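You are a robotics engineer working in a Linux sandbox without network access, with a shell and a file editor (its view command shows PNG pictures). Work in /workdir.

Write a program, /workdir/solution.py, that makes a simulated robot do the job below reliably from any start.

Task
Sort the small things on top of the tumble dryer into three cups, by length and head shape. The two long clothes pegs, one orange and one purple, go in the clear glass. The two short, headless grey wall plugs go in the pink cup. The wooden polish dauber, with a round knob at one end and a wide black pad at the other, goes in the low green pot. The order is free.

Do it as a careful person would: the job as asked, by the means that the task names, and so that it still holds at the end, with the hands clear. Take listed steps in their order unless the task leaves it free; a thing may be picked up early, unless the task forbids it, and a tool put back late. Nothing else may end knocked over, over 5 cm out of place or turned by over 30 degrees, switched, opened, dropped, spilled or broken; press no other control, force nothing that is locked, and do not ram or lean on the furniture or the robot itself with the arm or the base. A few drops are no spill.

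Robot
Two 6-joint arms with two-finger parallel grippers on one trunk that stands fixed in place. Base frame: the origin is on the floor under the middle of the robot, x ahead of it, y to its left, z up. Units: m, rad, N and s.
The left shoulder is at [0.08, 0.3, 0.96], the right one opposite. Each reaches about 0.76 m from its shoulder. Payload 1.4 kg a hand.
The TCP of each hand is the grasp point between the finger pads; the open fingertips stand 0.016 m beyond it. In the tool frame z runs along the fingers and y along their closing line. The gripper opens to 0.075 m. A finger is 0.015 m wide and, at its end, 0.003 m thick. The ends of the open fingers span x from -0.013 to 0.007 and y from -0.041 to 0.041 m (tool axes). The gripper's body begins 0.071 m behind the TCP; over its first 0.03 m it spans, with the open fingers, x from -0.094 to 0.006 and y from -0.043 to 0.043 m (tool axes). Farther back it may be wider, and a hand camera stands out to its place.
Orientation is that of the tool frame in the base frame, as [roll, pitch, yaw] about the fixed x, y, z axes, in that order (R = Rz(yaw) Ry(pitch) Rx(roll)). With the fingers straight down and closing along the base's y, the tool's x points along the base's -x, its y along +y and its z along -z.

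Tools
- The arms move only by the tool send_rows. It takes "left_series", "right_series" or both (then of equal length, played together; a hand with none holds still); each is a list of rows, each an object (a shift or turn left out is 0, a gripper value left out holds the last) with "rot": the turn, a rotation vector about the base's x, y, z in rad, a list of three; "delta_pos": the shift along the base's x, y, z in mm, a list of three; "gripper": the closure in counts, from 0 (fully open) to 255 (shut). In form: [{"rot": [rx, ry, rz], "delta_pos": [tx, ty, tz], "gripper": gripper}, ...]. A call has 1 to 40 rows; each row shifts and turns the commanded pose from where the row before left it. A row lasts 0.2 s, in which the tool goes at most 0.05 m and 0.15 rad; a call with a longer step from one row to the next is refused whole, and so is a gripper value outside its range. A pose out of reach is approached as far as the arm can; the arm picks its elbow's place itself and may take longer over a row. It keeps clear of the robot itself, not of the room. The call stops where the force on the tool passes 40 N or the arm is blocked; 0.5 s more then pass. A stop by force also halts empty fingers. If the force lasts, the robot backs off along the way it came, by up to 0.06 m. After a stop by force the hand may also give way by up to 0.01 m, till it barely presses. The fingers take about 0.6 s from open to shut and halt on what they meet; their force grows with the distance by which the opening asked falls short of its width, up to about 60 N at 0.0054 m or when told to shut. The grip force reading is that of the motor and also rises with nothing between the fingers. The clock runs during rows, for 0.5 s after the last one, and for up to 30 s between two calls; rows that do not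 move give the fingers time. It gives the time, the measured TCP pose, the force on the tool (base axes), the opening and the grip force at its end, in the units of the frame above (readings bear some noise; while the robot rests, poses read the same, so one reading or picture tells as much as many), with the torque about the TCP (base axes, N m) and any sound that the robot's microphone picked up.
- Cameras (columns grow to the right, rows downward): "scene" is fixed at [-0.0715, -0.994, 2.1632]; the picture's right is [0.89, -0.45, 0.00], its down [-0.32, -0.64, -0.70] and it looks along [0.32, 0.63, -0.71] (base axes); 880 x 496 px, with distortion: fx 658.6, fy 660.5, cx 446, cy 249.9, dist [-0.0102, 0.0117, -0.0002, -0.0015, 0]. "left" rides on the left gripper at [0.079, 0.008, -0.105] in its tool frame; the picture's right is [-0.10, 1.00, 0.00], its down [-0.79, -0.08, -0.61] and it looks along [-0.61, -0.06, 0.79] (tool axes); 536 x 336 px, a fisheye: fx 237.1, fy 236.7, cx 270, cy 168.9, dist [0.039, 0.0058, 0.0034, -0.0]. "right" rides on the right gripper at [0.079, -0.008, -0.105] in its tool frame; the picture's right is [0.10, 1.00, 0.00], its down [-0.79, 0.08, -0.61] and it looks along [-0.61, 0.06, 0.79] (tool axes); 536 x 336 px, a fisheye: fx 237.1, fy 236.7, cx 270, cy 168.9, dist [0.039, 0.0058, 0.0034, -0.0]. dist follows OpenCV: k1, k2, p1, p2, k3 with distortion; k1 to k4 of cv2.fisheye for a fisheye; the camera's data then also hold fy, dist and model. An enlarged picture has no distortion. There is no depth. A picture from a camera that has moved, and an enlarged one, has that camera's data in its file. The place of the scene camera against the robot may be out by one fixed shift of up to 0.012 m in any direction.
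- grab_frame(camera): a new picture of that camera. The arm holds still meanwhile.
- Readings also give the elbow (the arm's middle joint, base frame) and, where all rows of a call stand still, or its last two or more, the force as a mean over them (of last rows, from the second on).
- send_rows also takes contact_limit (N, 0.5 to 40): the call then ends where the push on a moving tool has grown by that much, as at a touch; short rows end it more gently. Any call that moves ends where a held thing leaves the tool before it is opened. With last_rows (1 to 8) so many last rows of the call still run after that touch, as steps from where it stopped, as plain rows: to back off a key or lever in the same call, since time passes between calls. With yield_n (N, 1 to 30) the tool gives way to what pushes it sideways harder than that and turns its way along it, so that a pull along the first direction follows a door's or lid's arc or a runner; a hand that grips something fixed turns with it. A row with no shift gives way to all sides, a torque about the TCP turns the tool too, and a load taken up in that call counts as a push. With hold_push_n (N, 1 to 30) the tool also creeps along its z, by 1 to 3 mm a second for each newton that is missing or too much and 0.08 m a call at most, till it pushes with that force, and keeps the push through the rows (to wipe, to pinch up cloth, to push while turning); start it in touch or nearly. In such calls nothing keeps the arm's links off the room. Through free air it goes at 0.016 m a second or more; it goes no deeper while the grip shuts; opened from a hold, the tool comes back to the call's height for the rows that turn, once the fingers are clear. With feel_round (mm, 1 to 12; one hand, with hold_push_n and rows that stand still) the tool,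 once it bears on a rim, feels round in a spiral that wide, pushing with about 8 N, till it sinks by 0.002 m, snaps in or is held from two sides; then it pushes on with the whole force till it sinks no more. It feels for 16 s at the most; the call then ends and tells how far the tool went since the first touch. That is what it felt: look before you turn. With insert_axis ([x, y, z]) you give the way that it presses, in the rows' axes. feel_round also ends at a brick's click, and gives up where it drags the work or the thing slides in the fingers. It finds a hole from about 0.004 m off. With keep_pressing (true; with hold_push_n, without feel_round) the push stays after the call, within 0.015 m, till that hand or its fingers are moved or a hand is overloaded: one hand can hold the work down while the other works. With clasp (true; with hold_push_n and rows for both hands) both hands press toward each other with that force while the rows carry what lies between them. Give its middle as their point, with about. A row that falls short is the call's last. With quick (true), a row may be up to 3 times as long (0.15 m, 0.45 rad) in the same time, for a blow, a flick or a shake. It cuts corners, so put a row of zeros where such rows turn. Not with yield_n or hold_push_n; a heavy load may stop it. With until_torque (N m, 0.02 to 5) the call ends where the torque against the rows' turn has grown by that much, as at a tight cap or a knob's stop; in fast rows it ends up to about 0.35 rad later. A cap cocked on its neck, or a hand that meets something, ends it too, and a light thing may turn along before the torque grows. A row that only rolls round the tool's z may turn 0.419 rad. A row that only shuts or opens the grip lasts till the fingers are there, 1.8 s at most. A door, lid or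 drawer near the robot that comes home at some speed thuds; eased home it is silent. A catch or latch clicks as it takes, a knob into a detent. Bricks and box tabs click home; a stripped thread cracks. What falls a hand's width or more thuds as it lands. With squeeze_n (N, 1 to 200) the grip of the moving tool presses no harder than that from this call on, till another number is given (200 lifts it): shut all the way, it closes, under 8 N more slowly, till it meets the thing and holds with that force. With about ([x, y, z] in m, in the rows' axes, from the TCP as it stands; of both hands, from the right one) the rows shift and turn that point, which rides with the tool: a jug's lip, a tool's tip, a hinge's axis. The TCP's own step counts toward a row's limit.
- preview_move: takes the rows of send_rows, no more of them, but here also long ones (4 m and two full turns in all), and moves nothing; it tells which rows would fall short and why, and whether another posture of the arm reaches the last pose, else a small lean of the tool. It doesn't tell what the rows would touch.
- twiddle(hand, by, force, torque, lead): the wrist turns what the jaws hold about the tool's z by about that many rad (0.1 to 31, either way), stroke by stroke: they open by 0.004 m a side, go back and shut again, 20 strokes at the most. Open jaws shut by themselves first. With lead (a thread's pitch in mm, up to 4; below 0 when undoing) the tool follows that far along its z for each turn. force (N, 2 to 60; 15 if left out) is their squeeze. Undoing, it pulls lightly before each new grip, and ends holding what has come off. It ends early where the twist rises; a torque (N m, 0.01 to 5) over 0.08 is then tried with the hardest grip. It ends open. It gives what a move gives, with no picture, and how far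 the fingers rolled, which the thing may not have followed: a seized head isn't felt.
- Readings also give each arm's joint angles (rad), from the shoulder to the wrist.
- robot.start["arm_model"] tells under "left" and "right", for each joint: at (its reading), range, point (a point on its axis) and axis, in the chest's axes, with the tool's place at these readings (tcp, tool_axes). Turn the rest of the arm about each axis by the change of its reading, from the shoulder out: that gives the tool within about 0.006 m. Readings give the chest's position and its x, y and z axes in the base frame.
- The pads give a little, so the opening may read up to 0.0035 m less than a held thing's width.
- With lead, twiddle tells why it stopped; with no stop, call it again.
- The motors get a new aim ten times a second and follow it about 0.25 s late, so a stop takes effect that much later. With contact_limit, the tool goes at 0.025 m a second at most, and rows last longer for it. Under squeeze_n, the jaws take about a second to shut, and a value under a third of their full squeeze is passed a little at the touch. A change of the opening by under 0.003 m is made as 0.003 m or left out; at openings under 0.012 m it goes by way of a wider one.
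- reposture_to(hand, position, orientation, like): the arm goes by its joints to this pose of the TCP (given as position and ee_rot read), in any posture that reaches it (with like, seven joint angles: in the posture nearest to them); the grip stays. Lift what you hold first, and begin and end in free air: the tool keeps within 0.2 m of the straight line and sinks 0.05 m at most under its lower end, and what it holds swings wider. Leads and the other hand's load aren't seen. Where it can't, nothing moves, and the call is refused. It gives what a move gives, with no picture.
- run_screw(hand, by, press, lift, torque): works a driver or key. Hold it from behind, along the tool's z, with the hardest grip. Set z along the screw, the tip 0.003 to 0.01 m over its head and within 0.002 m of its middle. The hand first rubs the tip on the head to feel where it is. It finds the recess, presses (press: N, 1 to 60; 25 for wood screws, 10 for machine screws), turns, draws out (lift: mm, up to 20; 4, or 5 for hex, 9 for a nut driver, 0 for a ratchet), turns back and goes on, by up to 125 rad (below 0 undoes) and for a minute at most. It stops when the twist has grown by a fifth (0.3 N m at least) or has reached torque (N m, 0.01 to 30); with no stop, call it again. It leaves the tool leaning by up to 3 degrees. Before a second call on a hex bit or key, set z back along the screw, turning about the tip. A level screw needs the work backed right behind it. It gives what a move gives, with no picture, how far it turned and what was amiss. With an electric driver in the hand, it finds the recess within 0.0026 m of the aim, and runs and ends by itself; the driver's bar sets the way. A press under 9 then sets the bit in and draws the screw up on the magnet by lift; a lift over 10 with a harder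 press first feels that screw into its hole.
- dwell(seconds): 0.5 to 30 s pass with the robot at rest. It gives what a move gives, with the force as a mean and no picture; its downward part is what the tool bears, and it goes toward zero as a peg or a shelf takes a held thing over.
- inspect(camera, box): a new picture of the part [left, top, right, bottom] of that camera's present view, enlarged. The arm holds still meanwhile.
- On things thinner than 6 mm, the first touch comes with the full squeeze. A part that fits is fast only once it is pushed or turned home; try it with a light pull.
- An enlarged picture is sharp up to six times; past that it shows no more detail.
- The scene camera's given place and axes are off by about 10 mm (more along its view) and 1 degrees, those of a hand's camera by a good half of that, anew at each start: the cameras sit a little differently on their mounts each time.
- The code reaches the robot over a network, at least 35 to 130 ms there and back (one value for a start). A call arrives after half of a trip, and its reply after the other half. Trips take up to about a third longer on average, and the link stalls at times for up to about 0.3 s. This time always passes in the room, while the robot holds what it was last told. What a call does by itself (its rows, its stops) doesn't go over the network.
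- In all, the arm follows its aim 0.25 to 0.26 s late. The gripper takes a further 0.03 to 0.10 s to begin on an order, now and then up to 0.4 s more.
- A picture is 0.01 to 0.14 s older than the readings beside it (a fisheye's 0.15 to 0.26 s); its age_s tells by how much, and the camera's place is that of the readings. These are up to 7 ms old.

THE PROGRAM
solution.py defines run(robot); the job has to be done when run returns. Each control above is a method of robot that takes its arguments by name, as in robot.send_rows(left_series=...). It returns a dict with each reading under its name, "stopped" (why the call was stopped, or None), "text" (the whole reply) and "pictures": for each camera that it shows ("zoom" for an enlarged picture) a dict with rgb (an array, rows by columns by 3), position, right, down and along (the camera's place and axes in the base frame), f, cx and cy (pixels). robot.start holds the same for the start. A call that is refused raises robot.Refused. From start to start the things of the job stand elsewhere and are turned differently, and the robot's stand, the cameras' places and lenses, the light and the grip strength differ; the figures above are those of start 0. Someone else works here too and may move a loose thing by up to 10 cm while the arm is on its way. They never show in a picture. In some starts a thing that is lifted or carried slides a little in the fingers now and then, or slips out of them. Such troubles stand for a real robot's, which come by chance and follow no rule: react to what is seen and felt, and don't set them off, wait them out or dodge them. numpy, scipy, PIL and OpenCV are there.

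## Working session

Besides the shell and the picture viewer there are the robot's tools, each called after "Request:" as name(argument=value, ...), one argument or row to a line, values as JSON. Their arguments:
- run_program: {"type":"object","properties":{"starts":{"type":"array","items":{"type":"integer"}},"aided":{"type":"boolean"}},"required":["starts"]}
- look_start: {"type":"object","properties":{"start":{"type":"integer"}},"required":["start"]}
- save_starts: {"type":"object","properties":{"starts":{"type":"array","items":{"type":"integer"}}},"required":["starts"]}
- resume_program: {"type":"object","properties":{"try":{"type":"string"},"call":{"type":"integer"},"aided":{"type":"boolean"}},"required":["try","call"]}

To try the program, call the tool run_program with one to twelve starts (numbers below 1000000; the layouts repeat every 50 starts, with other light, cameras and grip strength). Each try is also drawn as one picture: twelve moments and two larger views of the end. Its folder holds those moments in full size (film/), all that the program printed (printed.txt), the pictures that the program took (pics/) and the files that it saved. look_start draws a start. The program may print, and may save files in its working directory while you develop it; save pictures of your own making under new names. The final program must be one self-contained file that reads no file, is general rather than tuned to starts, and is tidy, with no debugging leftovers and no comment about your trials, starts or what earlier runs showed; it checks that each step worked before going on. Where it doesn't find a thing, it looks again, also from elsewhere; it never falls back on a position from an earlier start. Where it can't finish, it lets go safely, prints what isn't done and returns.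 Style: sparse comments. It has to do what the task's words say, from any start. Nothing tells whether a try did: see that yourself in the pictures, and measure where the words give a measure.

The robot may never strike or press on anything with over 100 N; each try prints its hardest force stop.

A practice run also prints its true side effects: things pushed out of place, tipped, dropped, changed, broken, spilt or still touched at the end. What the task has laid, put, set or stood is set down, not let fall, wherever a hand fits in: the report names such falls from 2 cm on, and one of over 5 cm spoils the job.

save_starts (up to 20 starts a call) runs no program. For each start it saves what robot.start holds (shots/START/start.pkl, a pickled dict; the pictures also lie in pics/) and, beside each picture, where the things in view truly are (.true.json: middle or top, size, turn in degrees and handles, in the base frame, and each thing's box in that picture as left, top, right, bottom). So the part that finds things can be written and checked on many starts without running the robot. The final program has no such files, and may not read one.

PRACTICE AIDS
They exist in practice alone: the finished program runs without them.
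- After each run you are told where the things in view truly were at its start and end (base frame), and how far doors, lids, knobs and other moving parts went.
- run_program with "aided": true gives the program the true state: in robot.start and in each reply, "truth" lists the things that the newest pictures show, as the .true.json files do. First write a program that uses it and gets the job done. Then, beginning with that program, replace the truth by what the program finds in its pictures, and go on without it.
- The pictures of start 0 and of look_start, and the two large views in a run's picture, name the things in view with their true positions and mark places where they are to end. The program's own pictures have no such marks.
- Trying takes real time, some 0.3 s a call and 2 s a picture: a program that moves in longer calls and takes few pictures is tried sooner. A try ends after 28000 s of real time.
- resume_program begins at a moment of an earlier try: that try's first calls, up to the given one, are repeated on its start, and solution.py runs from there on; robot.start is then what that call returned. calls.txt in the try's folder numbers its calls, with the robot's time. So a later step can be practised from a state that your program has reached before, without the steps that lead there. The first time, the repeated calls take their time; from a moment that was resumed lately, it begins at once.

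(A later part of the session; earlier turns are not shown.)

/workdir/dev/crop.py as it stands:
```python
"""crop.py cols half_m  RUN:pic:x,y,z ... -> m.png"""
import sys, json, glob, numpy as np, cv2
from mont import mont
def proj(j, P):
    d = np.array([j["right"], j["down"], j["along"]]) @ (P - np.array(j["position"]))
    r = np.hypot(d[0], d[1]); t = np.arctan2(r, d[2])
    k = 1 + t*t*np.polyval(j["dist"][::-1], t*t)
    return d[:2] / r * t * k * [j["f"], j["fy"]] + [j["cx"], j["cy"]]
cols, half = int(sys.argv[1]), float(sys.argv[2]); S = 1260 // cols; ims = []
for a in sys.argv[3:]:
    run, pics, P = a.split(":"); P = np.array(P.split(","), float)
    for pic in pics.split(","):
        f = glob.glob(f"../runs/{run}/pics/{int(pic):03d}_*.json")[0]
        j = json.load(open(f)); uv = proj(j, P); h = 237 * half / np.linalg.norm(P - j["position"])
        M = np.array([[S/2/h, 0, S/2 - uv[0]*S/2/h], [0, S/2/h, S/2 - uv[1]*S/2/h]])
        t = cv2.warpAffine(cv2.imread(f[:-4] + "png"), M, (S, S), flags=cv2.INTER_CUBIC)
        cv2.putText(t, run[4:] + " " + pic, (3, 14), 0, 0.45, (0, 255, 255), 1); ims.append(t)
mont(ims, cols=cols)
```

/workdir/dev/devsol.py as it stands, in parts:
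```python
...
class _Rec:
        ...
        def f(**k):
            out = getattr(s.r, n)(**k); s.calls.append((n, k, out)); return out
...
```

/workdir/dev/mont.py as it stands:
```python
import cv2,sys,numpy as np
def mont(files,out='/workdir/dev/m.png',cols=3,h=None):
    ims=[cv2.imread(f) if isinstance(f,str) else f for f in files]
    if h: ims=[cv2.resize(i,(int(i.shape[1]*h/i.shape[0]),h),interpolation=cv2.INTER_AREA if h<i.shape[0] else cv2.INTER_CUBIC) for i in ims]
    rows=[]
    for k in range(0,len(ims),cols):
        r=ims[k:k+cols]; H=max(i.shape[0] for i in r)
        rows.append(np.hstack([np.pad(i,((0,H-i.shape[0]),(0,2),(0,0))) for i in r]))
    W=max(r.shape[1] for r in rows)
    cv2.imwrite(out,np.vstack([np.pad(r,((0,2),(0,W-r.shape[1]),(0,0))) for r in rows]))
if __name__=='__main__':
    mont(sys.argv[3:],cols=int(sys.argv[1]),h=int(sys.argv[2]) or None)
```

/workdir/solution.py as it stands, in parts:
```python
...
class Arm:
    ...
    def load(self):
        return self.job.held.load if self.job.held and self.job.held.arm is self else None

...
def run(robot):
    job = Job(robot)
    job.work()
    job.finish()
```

Request:
run_program(
  starts=[436,438,404,409,414,424,428,433,446,448],
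  aided=false,
)

```text
start 436: the program ran to its end; ended at 271 s after 151 calls; force stops 0; side effects: none; picture: runs/019_start436/film.png
truly, at the start (base frame, m): grey wall plug middle [0.437, 0.222, 0.854], turned -103.0 degrees; dose cup top [0.554, 0.09, 0.854], turned -173.0 degrees; grey wall plug middle [0.454, 0.035, 0.854], turned 123.0 degrees; orange clothes peg middle [0.472, -0.165, 0.855], turned -172.0 degrees; tooth glass top [0.584, -0.292, 0.862], turned -79.0 degrees; purple clothes peg middle [0.496, -0.276, 0.855], turned 104.0 degrees; polish dauber middle [0.563, -0.083, 0.892], turned -8.0 degrees; travel pot top [0.683, -0.074, 0.854], turned -129.0 degrees; purple clothes peg jaw middle [0.506, -0.275, 0.855], turned to -0.0 degrees (shut 0.0, open 20.0); tumble dryer start button middle [0.394, -0.295, 0.76], slid to -0.0 (shut 0.0, open 0.002); orange clothes peg jaw middle [0.472, -0.155, 0.855], turned to -0.0 degrees (shut 0.0, open 20.0); tumble dryer power button middle [0.394, -0.19, 0.76], slid to -0.0 (shut 0.0, open 0.002); tooth glass middle [0.584, -0.292, 0.896], turned -79.0 degrees; tumble dryer water tank middle [0.468, 0.148, 0.768], slid to 0.0 (shut 0.0, open 0.2); pink dosing cup middle [0.554, 0.09, 0.88], turned -173.0 degrees; tumble dryer program dial middle [0.386, -0.035, 0.776], turned to -0.0 degrees (shut 0.0, open 315.0)
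truly, at the end (base frame, m): grey wall plug middle [0.555, 0.094, 0.858], turned 113.0 degrees; dose cup top [0.554, 0.09, 0.854], turned -173.0 degrees; grey wall plug middle [0.558, 0.083, 0.863], turned -103.0 degrees; orange clothes peg middle [0.585, -0.298, 0.887], turned 179.0 degrees; tooth glass top [0.584, -0.292, 0.862], turned -79.0 degrees; purple clothes peg middle [0.585, -0.297, 0.9], turned -178.0 degrees; polish dauber middle [0.679, -0.074, 0.896], turned -12.0 degrees; travel pot top [0.683, -0.074, 0.854], turned -129.0 degrees; tumble dryer start button middle [0.394, -0.295, 0.76], slid to -0.0 (shut 0.0, open 0.002); purple clothes peg jaw middle [0.586, -0.287, 0.9], turned to -0.0 degrees (shut 0.0, open 20.0); tooth glass middle [0.584, -0.292, 0.896], turned -79.0 degrees; orange clothes peg jaw middle [0.587, -0.288, 0.888], turned to -0.0 degrees (shut 0.0, open 20.0); tumble dryer power button middle [0.394, -0.19, 0.76], slid to -0.0 (shut 0.0, open 0.002)
truly, parts that move: purple clothes peg jaw turns from 0 (shut) to 20 (open) degrees: -0 at the start, -0 to -0 on the way, -0 at the end; tumble dryer start button slides from 0 (shut) to 2 (open) mm: -0 at the start, -0 to -0 on the way, -0 at the end; orange clothes peg jaw turns from 0 (shut) to 20 (open) degrees: -0 at the start, -0 to -0 on the way, -0 at the end; tumble dryer power button slides from 0 (shut) to 2 (open) mm: -0 at the start, -0 to -0 on the way, -0 at the end; tumble dryer water tank slides from 0 (shut) to 200 (open) mm: 0 at the start, 0 to 0 on the way, 0 at the end; tumble dryer program dial turns from 0 (shut) to 315 (open) degrees: -0 at the start, -0 to -0 on the way, -0 at the end

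start 438: the program ran to its end; ended at 294 s after 155 calls; force stops 0; side effects: none; picture: runs/019_start438/film.png
truly, at the start (base frame, m): grey wall plug middle [0.406, 0.045, 0.854], turned -67.0 degrees; dose cup top [0.558, 0.029, 0.854], turned -41.0 degrees; grey wall plug middle [0.542, 0.214, 0.854], turned 2.0 degrees; orange clothes peg middle [0.375, -0.117, 0.855], turned 152.0 degrees; tooth glass top [0.541, -0.167, 0.862], turned -170.0 degrees; purple clothes peg middle [0.486, -0.312, 0.855], turned -121.0 degrees; polish dauber middle [0.5, -0.08, 0.892], turned -42.0 degrees; travel pot top [0.675, -0.119, 0.854], turned 110.0 degrees; purple clothes peg jaw middle [0.479, -0.305, 0.855], turned to -0.0 degrees (shut 0.0, open 20.0); tumble dryer start button middle [0.344, -0.295, 0.76], slid to -0.0 (shut 0.0, open 0.002); tumble dryer power button middle [0.344, -0.19, 0.76], slid to -0.0 (shut 0.0, open 0.002); orange clothes peg jaw middle [0.381, -0.11, 0.855], turned to -0.0 degrees (shut 0.0, open 20.0); tooth glass middle [0.541, -0.167, 0.896], turned -170.0 degrees; tumble dryer water tank middle [0.418, 0.148, 0.768], slid to 0.0 (shut 0.0, open 0.2); tumble dryer program dial middle [0.336, -0.035, 0.776], turned to -0.0 degrees (shut 0.0, open 315.0); pink dosing cup middle [0.558, 0.029, 0.88], turned -41.0 degrees
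truly, at the end (base frame, m): grey wall plug middle [0.564, 0.032, 0.858], turned 4.0 degrees; dose cup top [0.558, 0.029, 0.854], turned -41.0 degrees; grey wall plug middle [0.57, 0.015, 0.872], turned -117.0 degrees; tooth glass top [0.541, -0.167, 0.862], turned -170.0 degrees; purple clothes peg middle [0.543, -0.171, 0.9], turned -164.0 degrees; polish dauber middle [0.677, -0.12, 0.896], turned -85.0 degrees; travel pot top [0.675, -0.119, 0.854], turned 110.0 degrees; tumble dryer start button middle [0.344, -0.295, 0.76], slid to -0.0 (shut 0.0, open 0.002)
truly, parts that move: purple clothes peg jaw turns from 0 (shut) to 20 (open) degrees: -0 at the start, -0 to -0 on the way, -0 at the end; tumble dryer start button slides from 0 (shut) to 2 (open) mm: -0 at the start, -0 to -0 on the way, -0 at the end; tumble dryer power button slides from 0 (shut) to 2 (open) mm: -0 at the start, -0 to -0 on the way, -0 at the end; orange clothes peg jaw turns from 0 (shut) to 20 (open) degrees: -0 at the start, -0 to -0 on the way, -0 at the end; tumble dryer water tank slides from 0 (shut) to 200 (open) mm: 0 at the start, 0 to 0 on the way, 0 at the end; tumble dryer program dial turns from 0 (shut) to 315 (open) degrees: -0 at the start, -0 to -0 on the way, -0 at the end; spin dryer lid turns from 0 (shut) to 100 (open) degrees: -0 at the start, -0 to -0 on the way, -0 at the end; detergent cupboard light button slides from 0 (shut) to 2 (open) mm: -0 at the start, -0 to -0 on the way, -0 at the end

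start 404: the program ran to its end; ended at 357 s after 182 calls; force stops 0; side effects: none; picture: runs/019_start404/film.png
truly, at the start (base frame, m): grey wall plug middle [0.526, 0.127, 0.854], turned -109.0 degrees; dose cup top [0.622, 0.163, 0.854], turned 118.0 degrees; grey wall plug middle [0.521, 0.159, 0.854], turned 92.0 degrees; orange clothes peg middle [0.52, -0.015, 0.855], turned -141.0 degrees; tooth glass top [0.617, -0.077, 0.862], turned 82.0 degrees; purple clothes peg middle [0.466, -0.185, 0.855], turned 83.0 degrees; polish dauber middle [0.701, 0.013, 0.892], turned 83.0 degrees; travel pot top [0.802, 0.177, 0.854], turned -94.0 degrees; purple clothes peg jaw middle [0.475, -0.188, 0.855], turned to -0.0 degrees (shut 0.0, open 20.0); tumble dryer water tank middle [0.468, 0.248, 0.768], slid to 0.0 (shut 0.0, open 0.2); tumble dryer start button middle [0.394, -0.195, 0.76], slid to -0.0 (shut 0.0, open 0.002); tumble dryer power button middle [0.394, -0.09, 0.76], slid to -0.0 (shut 0.0, open 0.002); tumble dryer program dial middle [0.386, 0.065, 0.776], turned to -0.0 degrees (shut 0.0, open 315.0); pink dosing cup middle [0.622, 0.163, 0.88], turned 118.0 degrees; tooth glass middle [0.617, -0.077, 0.896], turned 82.0 degrees; orange clothes peg jaw middle [0.515, -0.006, 0.855], turned to -0.0 degrees (shut 0.0, open 20.0)
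truly, at the end (base frame, m): grey wall plug middle [0.626, 0.163, 0.858], turned -107.0 degrees; dose cup top [0.622, 0.163, 0.854], turned 118.0 degrees; grey wall plug middle [0.622, 0.165, 0.866], turned 14.0 degrees; orange clothes peg middle [0.621, -0.081, 0.887], turned -175.0 degrees; tooth glass top [0.618, -0.077, 0.862], turned 82.0 degrees; purple clothes peg middle [0.62, -0.078, 0.9], turned -151.0 degrees; polish dauber middle [0.798, 0.179, 0.896], turned 90.0 degrees; travel pot top [0.801, 0.177, 0.854], turned -94.0 degrees; tumble dryer water tank middle [0.468, 0.248, 0.768], slid to 0.0 (shut 0.0, open 0.2); tumble dryer start button middle [0.394, -0.195, 0.76], slid to -0.0 (shut 0.0, open 0.002)
truly, parts that move: purple clothes peg jaw turns from 0 (shut) to 20 (open) degrees: -0 at the start, -0 to -0 on the way, -0 at the end; tumble dryer water tank slides from 0 (shut) to 200 (open) mm: 0 at the start, 0 to 0 on the way, 0 at the end; tumble dryer start button slides from 0 (shut) to 2 (open) mm: -0 at the start, -0 to -0 on the way, -0 at the end; tumble dryer power button slides from 0 (shut) to 2 (open) mm: -0 at the start, -0 to -0 on the way, -0 at the end; tumble dryer program dial turns from 0 (shut) to 315 (open) degrees: -0 at the start, -0 to -0 on the way, -0 at the end; orange clothes peg jaw turns from 0 (shut) to 20 (open) degrees: -0 at the start, -0 to -0 on the way, -0 at the end; detergent cupboard light button slides from 0 (shut) to 2 (open) mm: -0 at the start, -0 to -0 on the way, -0 at the end; spin dryer lid turns from 0 (shut) to 100 (open) degrees: -0 at the start, -0 to -0 on the way, -0 at the end
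Looking again: the plug is not seen in its place

start 409: the program ran to its end; ended at 283 s after 151 calls; force stops 0; side effects: none; picture: runs/019_start409/film.png
truly, at the start (base frame, m): grey wall plug middle [0.397, 0.16, 0.854], turned 84.0 degrees; dose cup top [0.48, 0.229, 0.854], turned -34.0 degrees; grey wall plug middle [0.388, 0.245, 0.854], turned 161.0 degrees; orange clothes peg middle [0.356, 0.038, 0.855], turned -101.0 degrees; tooth glass top [0.527, -0.254, 0.862], turned 72.0 degrees; purple clothes peg middle [0.374, -0.19, 0.855], turned 157.0 degrees; polish dauber middle [0.423, 0.05, 0.892], turned 170.0 degrees; travel pot top [0.506, 0.07, 0.854], turned 27.0 degrees; pink dosing cup middle [0.48, 0.229, 0.88], turned -34.0 degrees; tumble dryer start button middle [0.344, -0.245, 0.76], slid to -0.0 (shut 0.0, open 0.002); purple clothes peg jaw middle [0.379, -0.181, 0.855], turned to -0.0 degrees (shut 0.0, open 20.0); tumble dryer water tank middle [0.418, 0.198, 0.768], slid to 0.0 (shut 0.0, open 0.2); tumble dryer power button middle [0.344, -0.14, 0.76], slid to -0.0 (shut 0.0, open 0.002); tooth glass middle [0.527, -0.254, 0.896], turned 72.0 degrees; green travel pot middle [0.506, 0.07, 0.868], turned 27.0 degrees; orange clothes peg jaw middle [0.347, 0.041, 0.855], turned to -0.0 degrees (shut 0.0, open 20.0)
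truly, at the end (base frame, m): orange clothes peg middle [0.529, -0.26, 0.887], turned -176.0 degrees; tooth glass top [0.527, -0.254, 0.862], turned 72.0 degrees; purple clothes peg middle [0.529, -0.257, 0.9], turned -175.0 degrees; polish dauber middle [0.509, 0.073, 0.896], turned 178.0 degrees; travel pot top [0.506, 0.07, 0.854], turned 27.0 degrees; purple clothes peg jaw middle [0.53, -0.247, 0.901], turned to -0.0 degrees (shut 0.0, open 20.0); tooth glass middle [0.527, -0.254, 0.896], turned 72.0 degrees; pink dosing cup middle [0.48, 0.229, 0.88], turned -34.0 degrees; orange clothes peg jaw middle [0.529, -0.25, 0.888], turned to -0.0 degrees (shut 0.0, open 20.0); tumble dryer start button middle [0.344, -0.245, 0.76], slid to -0.0 (shut 0.0, open 0.002); tumble dryer water tank middle [0.418, 0.198, 0.768], slid to 0.0 (shut 0.0, open 0.2)
truly, parts that move: tumble dryer start button slides from 0 (shut) to 2 (open) mm: -0 at the start, -0 to -0 on the way, -0 at the end; purple clothes peg jaw turns from 0 (shut) to 20 (open) degrees: -0 at the start, -0 to -0 on the way, -0 at the end; tumble dryer water tank slides from 0 (shut) to 200 (open) mm: 0 at the start, 0 to 0 on the way, 0 at the end; tumble dryer power button slides from 0 (shut) to 2 (open) mm: -0 at the start, -0 to -0 on the way, -0 at the end; orange clothes peg jaw turns from 0 (shut) to 20 (open) degrees: -0 at the start, -0 to -0 on the way, -0 at the end; tumble dryer program dial turns from 0 (shut) to 315 (open) degrees: -0 at the start, -0 to -0 on the way, -0 at the end

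start 414: the program ran to its end; ended at 528 s after 266 calls; force stops 0; side effects: none; picture: runs/019_start414/film.png
truly, at the start (base frame, m): grey wall plug middle [0.468, 0.29, 0.854], turned -7.0 degrees; dose cup top [0.601, 0.175, 0.854], turned -127.0 degrees; grey wall plug middle [0.413, 0.156, 0.854], turned 154.0 degrees; orange clothes peg middle [0.426, -0.137, 0.855], turned -170.0 degrees; tooth glass top [0.703, -0.081, 0.862], turned -176.0 degrees; purple clothes peg middle [0.487, -0.183, 0.855], turned -19.0 degrees; polish dauber middle [0.568, 0.089, 0.892], turned -52.0 degrees; travel pot top [0.66, 0.028, 0.854], turned -84.0 degrees; tumble dryer start button middle [0.394, -0.245, 0.76], slid to -0.0 (shut 0.0, open 0.002); purple clothes peg jaw middle [0.482, -0.192, 0.855], turned to -0.0 degrees (shut 0.0, open 20.0); orange clothes peg jaw middle [0.426, -0.127, 0.855], turned to -0.0 degrees (shut 0.0, open 20.0); tumble dryer power button middle [0.394, -0.14, 0.76], slid to -0.0 (shut 0.0, open 0.002); tumble dryer program dial middle [0.386, 0.015, 0.776], turned to -0.0 degrees (shut 0.0, open 315.0); salt block middle [0.747, -0.19, 0.88], turned -88.0 degrees; tooth glass middle [0.703, -0.081, 0.896], turned -176.0 degrees; tumble dryer water tank middle [0.468, 0.198, 0.768], slid to 0.0 (shut 0.0, open 0.2)
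truly, at the end (base frame, m): grey wall plug middle [0.604, 0.175, 0.866], turned 77.0 degrees; tooth glass top [0.703, -0.081, 0.862], turned -176.0 degrees; purple clothes peg middle [0.706, -0.089, 0.898], turned -174.0 degrees; polish dauber middle [0.658, 0.026, 0.896], turned -97.0 degrees; travel pot top [0.66, 0.028, 0.854], turned -84.0 degrees; tumble dryer start button middle [0.394, -0.245, 0.76], slid to -0.0 (shut 0.0, open 0.002); tumble dryer water tank middle [0.468, 0.198, 0.768], slid to 0.0 (shut 0.0, open 0.2)
truly, parts that move: tumble dryer start button slides from 0 (shut) to 2 (open) mm: -0 at the start, -0 to -0 on the way, -0 at the end; purple clothes peg jaw turns from 0 (shut) to 20 (open) degrees: -0 at the start, -0 to -0 on the way, -0 at the end; orange clothes peg jaw turns from 0 (shut) to 20 (open) degrees: -0 at the start, -0 to -0 on the way, -0 at the end; tumble dryer power button slides from 0 (shut) to 2 (open) mm: -0 at the start, -0 to -0 on the way, -0 at the end; tumble dryer program dial turns from 0 (shut) to 315 (open) degrees: -0 at the start, -0 to -0 on the way, -0 at the end; tumble dryer water tank slides from 0 (shut) to 200 (open) mm: 0 at the start, 0 to 0 on the way, 0 at the end; tumble dryer door turns from 0 (shut) to 130 (open) degrees: 0 at the start, 0 to 0 on the way, 0 at the end
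Looking again: stopped in row 5 (left hand): the held thing left the tool; the commanded pose is now the measured one

start 424: the program ran to its end; ended at 287 s after 151 calls; force stops 0; side effects: none; picture: runs/019_start424/film.png
truly, at the start (base frame, m): grey wall plug middle [0.36, 0.076, 0.854], turned 16.0 degrees; dose cup top [0.577, 0.137, 0.854], turned -21.0 degrees; grey wall plug middle [0.467, 0.091, 0.854], turned 17.0 degrees; orange clothes peg middle [0.497, -0.194, 0.855], turned -78.0 degrees; tooth glass top [0.608, -0.28, 0.862], turned 8.0 degrees; purple clothes peg middle [0.422, -0.297, 0.855], turned -54.0 degrees; polish dauber middle [0.475, -0.082, 0.892], turned 118.0 degrees; travel pot top [0.649, -0.149, 0.854], turned -74.0 degrees; purple clothes peg jaw middle [0.413, -0.301, 0.855], turned to -0.0 degrees (shut 0.0, open 20.0); tumble dryer start button middle [0.344, -0.295, 0.76], slid to -0.0 (shut 0.0, open 0.002); orange clothes peg jaw middle [0.487, -0.194, 0.855], turned to -0.0 degrees (shut 0.0, open 20.0); tumble dryer power button middle [0.344, -0.19, 0.76], slid to -0.0 (shut 0.0, open 0.002); tumble dryer water tank middle [0.418, 0.148, 0.768], slid to 0.0 (shut 0.0, open 0.2); tooth glass middle [0.608, -0.28, 0.896], turned 8.0 degrees; pink dosing cup middle [0.577, 0.137, 0.88], turned -21.0 degrees; green travel pot middle [0.649, -0.149, 0.868], turned -74.0 degrees
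truly, at the end (base frame, m): grey wall plug middle [0.576, 0.136, 0.858], turned 69.0 degrees; dose cup top [0.578, 0.137, 0.854], turned -21.0 degrees; grey wall plug middle [0.583, 0.144, 0.858], turned -51.0 degrees; tooth glass top [0.608, -0.28, 0.862], turned 8.0 degrees; purple clothes peg middle [0.609, -0.286, 0.899], turned 176.0 degrees; polish dauber middle [0.649, -0.149, 0.896], turned 103.0 degrees; travel pot top [0.649, -0.149, 0.854], turned -74.0 degrees; tumble dryer start button middle [0.344, -0.295, 0.76], slid to -0.0 (shut 0.0, open 0.002); tumble dryer power button middle [0.344, -0.19, 0.76], slid to -0.0 (shut 0.0, open 0.002); purple clothes peg jaw middle [0.611, -0.277, 0.901], turned to -0.0 degrees (shut 0.0, open 20.0); tooth glass middle [0.608, -0.28, 0.896], turned 8.0 degrees
truly, parts that move: purple clothes peg jaw turns from 0 (shut) to 20 (open) degrees: -0 at the start, -0 to -0 on the way, -0 at the end; tumble dryer start button slides from 0 (shut) to 2 (open) mm: -0 at the start, -0 to -0 on the way, -0 at the end; orange clothes peg jaw turns from 0 (shut) to 20 (open) degrees: -0 at the start, -0 to -0 on the way, -0 at the end; tumble dryer power button slides from 0 (shut) to 2 (open) mm: -0 at the start, -0 to -0 on the way, -0 at the end; tumble dryer water tank slides from 0 (shut) to 200 (open) mm: 0 at the start, 0 to 0 on the way, 0 at the end; tumble dryer program dial turns from 0 (shut) to 315 (open) degrees: -0 at the start, -0 to -0 on the way, -0 at the end

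start 428: the program ran to its end; ended at 446 s after 220 calls; force stops 0; side effects: none; picture: runs/019_start428/film.png
truly, at the start (base frame, m): grey wall plug middle [0.463, 0.14, 0.854], turned -149.0 degrees; dose cup top [0.542, 0.241, 0.854], turned -8.0 degrees; grey wall plug middle [0.559, 0.139, 0.854], turned 8.0 degrees; orange clothes peg middle [0.406, 0.053, 0.855], turned -38.0 degrees; tooth glass top [0.539, -0.118, 0.862], turned -61.0 degrees; purple clothes peg middle [0.474, -0.272, 0.855], turned 16.0 degrees; polish dauber middle [0.61, 0.141, 0.892], turned 78.0 degrees; travel pot top [0.673, -0.042, 0.854], turned 94.0 degrees; purple clothes peg jaw middle [0.475, -0.282, 0.855], turned to -0.0 degrees (shut 0.0, open 20.0); tumble dryer start button middle [0.344, -0.245, 0.76], slid to -0.0 (shut 0.0, open 0.002); pink dosing cup middle [0.542, 0.241, 0.88], turned -8.0 degrees; tumble dryer water tank middle [0.418, 0.198, 0.768], slid to 0.0 (shut 0.0, open 0.2); tumble dryer power button middle [0.344, -0.14, 0.76], slid to -0.0 (shut 0.0, open 0.002); tooth glass middle [0.539, -0.118, 0.896], turned -61.0 degrees; orange clothes peg jaw middle [0.399, 0.046, 0.855], turned to -0.0 degrees (shut 0.0, open 20.0); tumble dryer program dial middle [0.336, 0.015, 0.776], turned to -0.0 degrees (shut 0.0, open 315.0)
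truly, at the end (base frame, m): dose cup top [0.541, 0.241, 0.854], turned -8.0 degrees; orange clothes peg middle [0.542, -0.122, 0.887], turned -164.0 degrees; purple clothes peg middle [0.542, -0.123, 0.9], turned -156.0 degrees; polish dauber middle [0.667, -0.04, 0.896], turned 38.0 degrees; travel pot top [0.673, -0.042, 0.854], turned 94.0 degrees; tumble dryer start button middle [0.344, -0.245, 0.76], slid to -0.0 (shut 0.0, open 0.002); pink dosing cup middle [0.541, 0.241, 0.88], turned -8.0 degrees; tumble dryer water tank middle [0.418, 0.198, 0.768], slid to 0.0 (shut 0.0, open 0.2)
truly, parts that move: purple clothes peg jaw turns from 0 (shut) to 20 (open) degrees: -0 at the start, -0 to -0 on the way, -0 at the end; tumble dryer start button slides from 0 (shut) to 2 (open) mm: -0 at the start, -0 to -0 on the way, -0 at the end; tumble dryer water tank slides from 0 (shut) to 200 (open) mm: 0 at the start, 0 to 0 on the way, 0 at the end; tumble dryer power button slides from 0 (shut) to 2 (open) mm: -0 at the start, -0 to -0 on the way, -0 at the end; orange clothes peg jaw turns from 0 (shut) to 20 (open) degrees: -0 at the start, -0 to -0 on the way, -0 at the end; tumble dryer program dial turns from 0 (shut) to 315 (open) degrees: -0 at the start, -0 to -0 on the way, -0 at the end; spin dryer lid turns from 0 (shut) to 100 (open) degrees: -0 at the start, -0 to -0 on the way, -0 at the end
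Looking again: the purple peg is not seen in its place

start 433: the program ran to its end; ended at 348 s after 183 calls; force stops 0; side effects: none; picture: runs/019_start433/film.png
truly, at the start (base frame, m): grey wall plug middle [0.498, 0.095, 0.854], turned 35.0 degrees; dose cup top [0.702, 0.22, 0.854], turned -66.0 degrees; grey wall plug middle [0.592, 0.227, 0.854], turned 161.0 degrees; orange clothes peg middle [0.505, -0.019, 0.855], turned 158.0 degrees; tooth glass top [0.519, -0.113, 0.862], turned -78.0 degrees; purple clothes peg middle [0.475, -0.261, 0.855], turned -122.0 degrees; polish dauber middle [0.562, 0.087, 0.892], turned 108.0 degrees; travel pot top [0.642, -0.045, 0.854], turned 7.0 degrees; purple clothes peg jaw middle [0.468, -0.254, 0.855], turned to -0.0 degrees (shut 0.0, open 20.0); tumble dryer start button middle [0.344, -0.245, 0.76], slid to -0.0 (shut 0.0, open 0.002); tumble dryer water tank middle [0.418, 0.198, 0.768], slid to 0.0 (shut 0.0, open 0.2); tumble dryer power button middle [0.344, -0.14, 0.76], slid to -0.0 (shut 0.0, open 0.002); tooth glass middle [0.519, -0.113, 0.896], turned -78.0 degrees; orange clothes peg jaw middle [0.51, -0.01, 0.855], turned to -0.0 degrees (shut 0.0, open 20.0); tumble dryer program dial middle [0.336, 0.015, 0.776], turned to -0.0 degrees (shut 0.0, open 315.0); pink dosing cup middle [0.702, 0.22, 0.88], turned -66.0 degrees
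truly, at the end (base frame, m): grey wall plug middle [0.699, 0.209, 0.865], turned -2.0 degrees; grey wall plug middle [0.707, 0.222, 0.858], turned -24.0 degrees; orange clothes peg middle [0.514, -0.12, 0.899], turned 130.0 degrees; tooth glass top [0.519, -0.113, 0.862], turned -78.0 degrees; purple clothes peg middle [0.522, -0.116, 0.887], turned -159.0 degrees; polish dauber middle [0.639, -0.036, 0.896], turned 64.0 degrees; travel pot top [0.641, -0.043, 0.854], turned 7.0 degrees; tumble dryer start button middle [0.344, -0.245, 0.76], slid to -0.0 (shut 0.0, open 0.002); tumble dryer water tank middle [0.418, 0.198, 0.768], slid to 0.0 (shut 0.0, open 0.2)
truly, parts that move: purple clothes peg jaw turns from 0 (shut) to 20 (open) degrees: -0 at the start, -0 to -0 on the way, -0 at the end; tumble dryer start button slides from 0 (shut) to 2 (open) mm: -0 at the start, -0 to -0 on the way, -0 at the end; tumble dryer water tank slides from 0 (shut) to 200 (open) mm: 0 at the start, 0 to 0 on the way, 0 at the end; tumble dryer power button slides from 0 (shut) to 2 (open) mm: -0 at the start, -0 to -0 on the way, -0 at the end; orange clothes peg jaw turns from 0 (shut) to 20 (open) degrees: -0 at the start, -0 to -0 on the way, -0 at the end; tumble dryer program dial turns from 0 (shut) to 315 (open) degrees: -0 at the start, -0 to -0 on the way, -0 at the end; spin dryer lid turns from 0 (shut) to 100 (open) degrees: -0 at the start, -0 to -0 on the way, -0 at the end
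Looking again: the orange peg is not seen in its place

start 446: the program ran to its end; ended at 383 s after 190 calls; force stops 0; side effects: none; picture: runs/019_start446/film.png
truly, at the start (base frame, m): grey wall plug middle [0.514, -0.004, 0.854], turned 50.0 degrees; dose cup top [0.741, 0.11, 0.854], turned -144.0 degrees; grey wall plug middle [0.554, 0.052, 0.854], turned 121.0 degrees; orange clothes peg middle [0.452, -0.108, 0.855], turned -89.0 degrees; tooth glass top [0.664, -0.188, 0.862], turned -46.0 degrees; purple clothes peg middle [0.439, -0.205, 0.855], turned 15.0 degrees; polish dauber middle [0.686, -0.075, 0.892], turned 49.0 degrees; travel pot top [0.766, -0.006, 0.854], turned -111.0 degrees; purple clothes peg jaw middle [0.44, -0.215, 0.855], turned to -0.0 degrees (shut 0.0, open 20.0); tumble dryer start button middle [0.394, -0.245, 0.76], slid to -0.0 (shut 0.0, open 0.002); tumble dryer water tank middle [0.468, 0.198, 0.768], slid to 0.0 (shut 0.0, open 0.2); orange clothes peg jaw middle [0.442, -0.107, 0.855], turned to -0.0 degrees (shut 0.0, open 20.0); tumble dryer power button middle [0.394, -0.14, 0.76], slid to -0.0 (shut 0.0, open 0.002); tooth glass middle [0.664, -0.188, 0.896], turned -46.0 degrees; tumble dryer program dial middle [0.386, 0.015, 0.776], turned to -0.0 degrees (shut 0.0, open 315.0); salt block middle [0.785, -0.244, 0.88], turned -88.0 degrees
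truly, at the end (base frame, m): orange clothes peg middle [0.664, -0.194, 0.887], turned 165.0 degrees; tooth glass top [0.664, -0.188, 0.862], turned -46.0 degrees; purple clothes peg middle [0.665, -0.19, 0.9], turned -173.0 degrees; polish dauber middle [0.767, -0.004, 0.896], turned 55.0 degrees; travel pot top [0.767, -0.006, 0.854], turned -111.0 degrees; tumble dryer start button middle [0.394, -0.245, 0.76], slid to -0.0 (shut 0.0, open 0.002)
truly, parts that move: purple clothes peg jaw turns from 0 (shut) to 20 (open) degrees: -0 at the start, -0 to -0 on the way, -0 at the end; tumble dryer start button slides from 0 (shut) to 2 (open) mm: -0 at the start, -0 to -0 on the way, -0 at the end; tumble dryer water tank slides from 0 (shut) to 200 (open) mm: 0 at the start, 0 to 0 on the way, 0 at the end; orange clothes peg jaw turns from 0 (shut) to 20 (open) degrees: -0 at the start, -0 to -0 on the way, -0 at the end; tumble dryer power button slides from 0 (shut) to 2 (open) mm: -0 at the start, -0 to -0 on the way, -0 at the end; tumble dryer program dial turns from 0 (shut) to 315 (open) degrees: -0 at the start, -0 to -0 on the way, -0 at the end

start 448: the program ran to its end; ended at 449 s after 226 calls; force stops 0; side effects: none; picture: runs/019_start448/film.png
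truly, at the start (base frame, m): grey wall plug middle [0.401, 0.202, 0.854], turned 127.0 degrees; dose cup top [0.655, 0.224, 0.854], turned -148.0 degrees; grey wall plug middle [0.544, 0.227, 0.854], turned 119.0 degrees; orange clothes peg middle [0.496, -0.186, 0.855], turned 67.0 degrees; tooth glass top [0.61, -0.21, 0.862], turned 31.0 degrees; purple clothes peg middle [0.49, -0.296, 0.855], turned -115.0 degrees; polish dauber middle [0.511, 0.003, 0.892], turned 29.0 degrees; travel pot top [0.644, -0.043, 0.854], turned 71.0 degrees; purple clothes peg jaw middle [0.481, -0.291, 0.855], turned to -0.0 degrees (shut 0.0, open 20.0); tumble dryer start button middle [0.344, -0.295, 0.76], slid to -0.0 (shut 0.0, open 0.002); orange clothes peg jaw middle [0.505, -0.191, 0.855], turned to -0.0 degrees (shut 0.0, open 20.0); tumble dryer power button middle [0.344, -0.19, 0.76], slid to -0.0 (shut 0.0, open 0.002); tumble dryer water tank middle [0.418, 0.148, 0.768], slid to 0.0 (shut 0.0, open 0.2); tooth glass middle [0.61, -0.21, 0.896], turned 31.0 degrees; pink dosing cup middle [0.655, 0.224, 0.88], turned -148.0 degrees; tumble dryer program dial middle [0.336, -0.035, 0.776], turned to -0.0 degrees (shut 0.0, open 315.0)
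truly, at the end (base frame, m): dose cup top [0.656, 0.224, 0.854], turned -149.0 degrees; orange clothes peg middle [0.607, -0.202, 0.899], turned -162.0 degrees; tooth glass top [0.61, -0.21, 0.862], turned 32.0 degrees; polish dauber middle [0.641, -0.042, 0.896], turned 18.0 degrees; travel pot top [0.644, -0.043, 0.854], turned 71.0 degrees; tumble dryer start button middle [0.344, -0.295, 0.76], slid to -0.0 (shut 0.0, open 0.002); tumble dryer power button middle [0.344, -0.19, 0.76], slid to -0.0 (shut 0.0, open 0.002)
truly, parts that move: purple clothes peg jaw turns from 0 (shut) to 20 (open) degrees: -0 at the start, -0 to -0 on the way, -0 at the end; tumble dryer start button slides from 0 (shut) to 2 (open) mm: -0 at the start, -0 to -0 on the way, -0 at the end; orange clothes peg jaw turns from 0 (shut) to 20 (open) degrees: -0 at the start, -0 to -0 on the way, -0 at the end; tumble dryer power button slides from 0 (shut) to 2 (open) mm: -0 at the start, -0 to -0 on the way, -0 at the end; tumble dryer water tank slides from 0 (shut) to 200 (open) mm: 0 at the start, 0 to 0 on the way, 0 at the end; tumble dryer program dial turns from 0 (shut) to 315 (open) degrees: -0 at the start, -0 to -0 on the way, -0 at the end; spin dryer lid turns from 0 (shut) to 100 (open) degrees: -0 at the start, -0 to -0 on the way, -0 at the end; dehumidifier dial turns from 0 (shut) to 180 (open) degrees: 0 at the start, 0 to 0 on the way, 0 at the end
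Looking again: the orange peg is not seen in its place
```

```bash
cd /workdir/dev; python cups.py 019 436:.554,.09,.584,-.292,.683,-.074 438:.558,.029,.541,-.167,.675,-.119 404:.622,.163,.618,-.077,.801,.177 409:.48,.229,.527,-.254,.506,.07 414:.601,.175,.703,-.081,.66,.028; cp m.png m1.png
python cups.py 019 424:.578,.137,.608,-.28,.649,-.149 428:.541,.241,.539,-.118,.673,-.042 433:.702,.22,.519,-.113,.641,-.043 446:.741,.11,.664,-.188,.767,-.006 448:.656,.224,.61,-.21,.644,-.043; cp m.png m2.png
```

```text
(no output)
```

View /workdir/dev/m1.png

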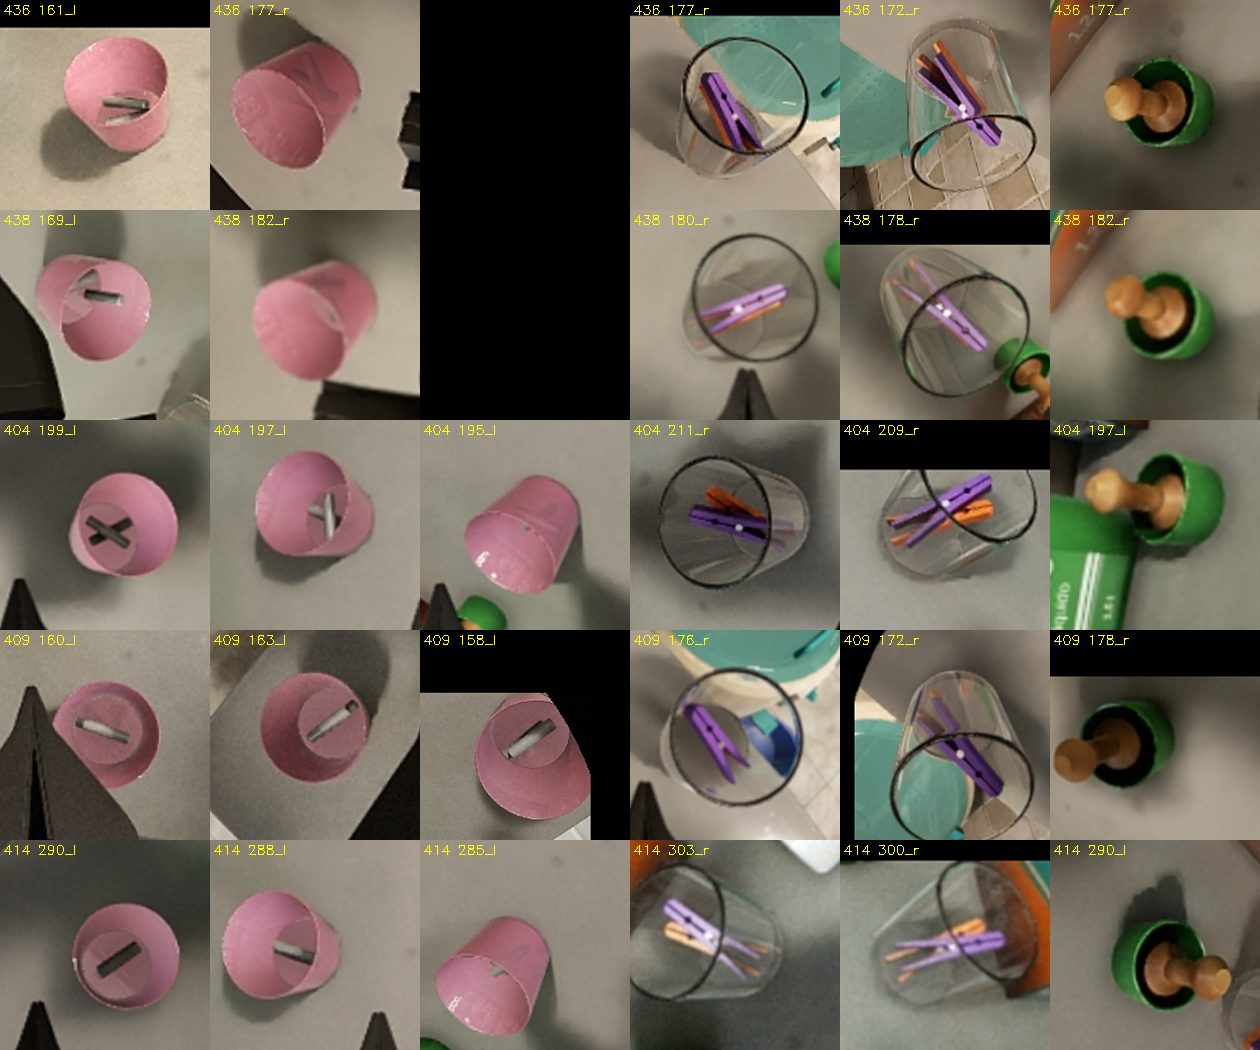

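View /workdir/dev/m2.png

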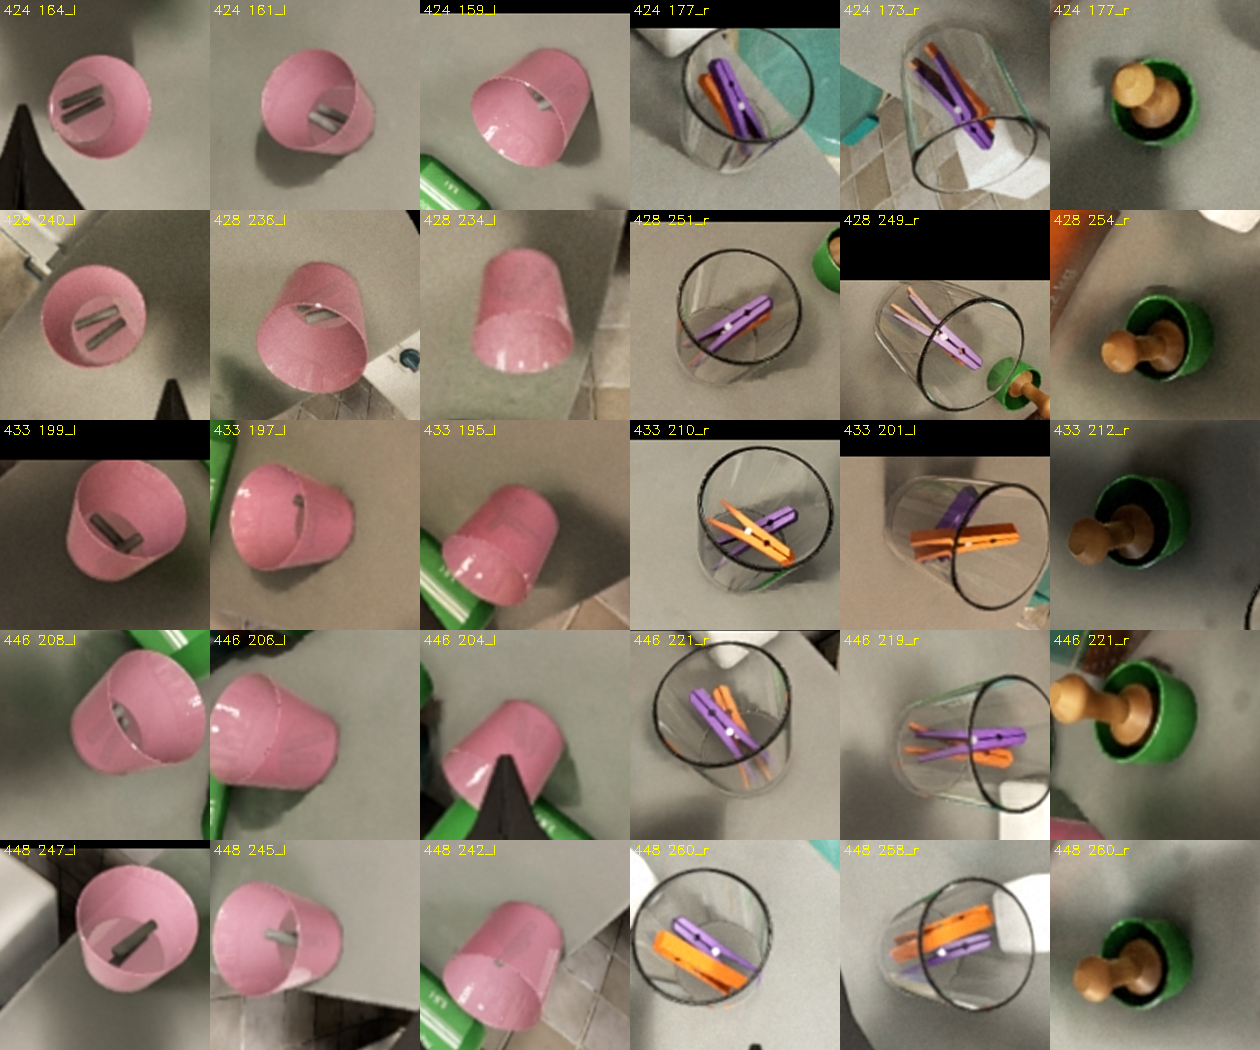

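View /workdir/runs/019_start414/film.png

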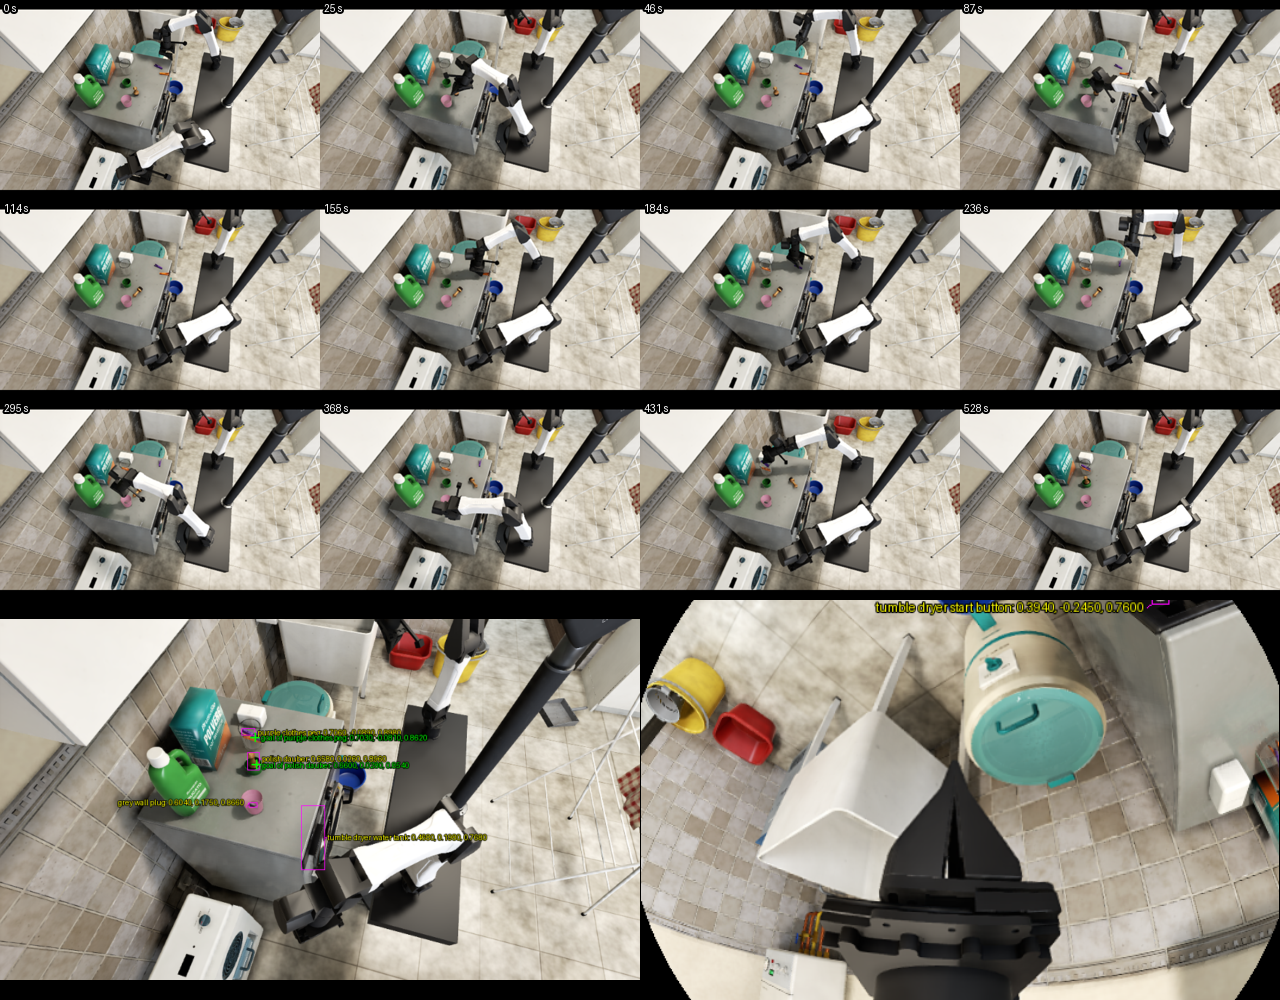

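```bash
cd /workdir/dev; python crop.py 5 0.04 019_start409:158,163:.48,.229,.865 019_start414:288,290:.601,.175,.865 019_start446:208:.741,.11,.865; cp m.png m1.png; python - <<'EOF'
import glob,json,subprocess,numpy as np,cv2
from mont import mont
rows=['m1.png']; args=[]
for s,P in((404,(.523,.143)),(428,(.474,-.272)),(433,(.505,-.019)),(448,(.496,-.186))):
    fs=sorted(f for f in glob.glob(f'../runs/019_start{s}/pics/*.json') if 'scene' not in f and '000_' not in f)
    J=[json.load(open(f)) for f in fs]; Q=np.r_[P,.855]
    def good(j):
        d=np.array([j['right'],j['down'],j['along']])@(Q-j['position']); d/=np.linalg.norm(d); return -np.linalg.norm(d-[0,-.3,.95])
    k=max(range(10),key=lambda k:good(J[k]))
    same=[f.split('/')[-1][:3] for f,j in zip(fs,J) if np.linalg.norm(np.subtract(j['position'],J[k]['position']))<.008]
    args.append(f'019_start{s}:{",".join(same[:2])}:{P[0]},{P[1]},.855')
print(args); subprocess.run(['python','crop.py','8','0.14',*args])
mont(['m1.png','m.png'],cols=1)
EOF
cmp ../solution.py final_v018.py && echo same
```

```text
['019_start404:013,125:0.523,0.143,.855', '019_start428:018,101:0.474,-0.272,.855', '019_start433:023,086:0.505,-0.019,.855', '019_start448:018,079:0.496,-0.186,.855']
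same
```

View /workdir/dev/m.png

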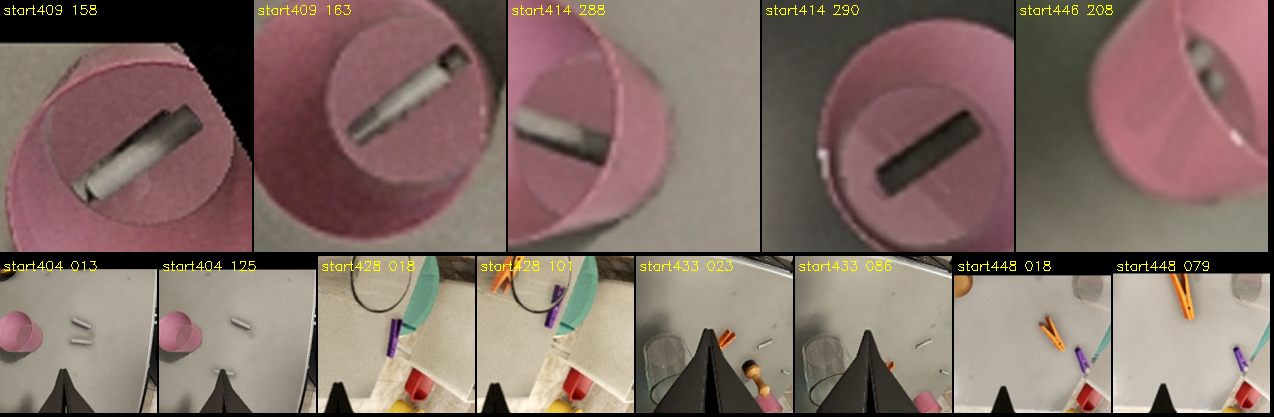

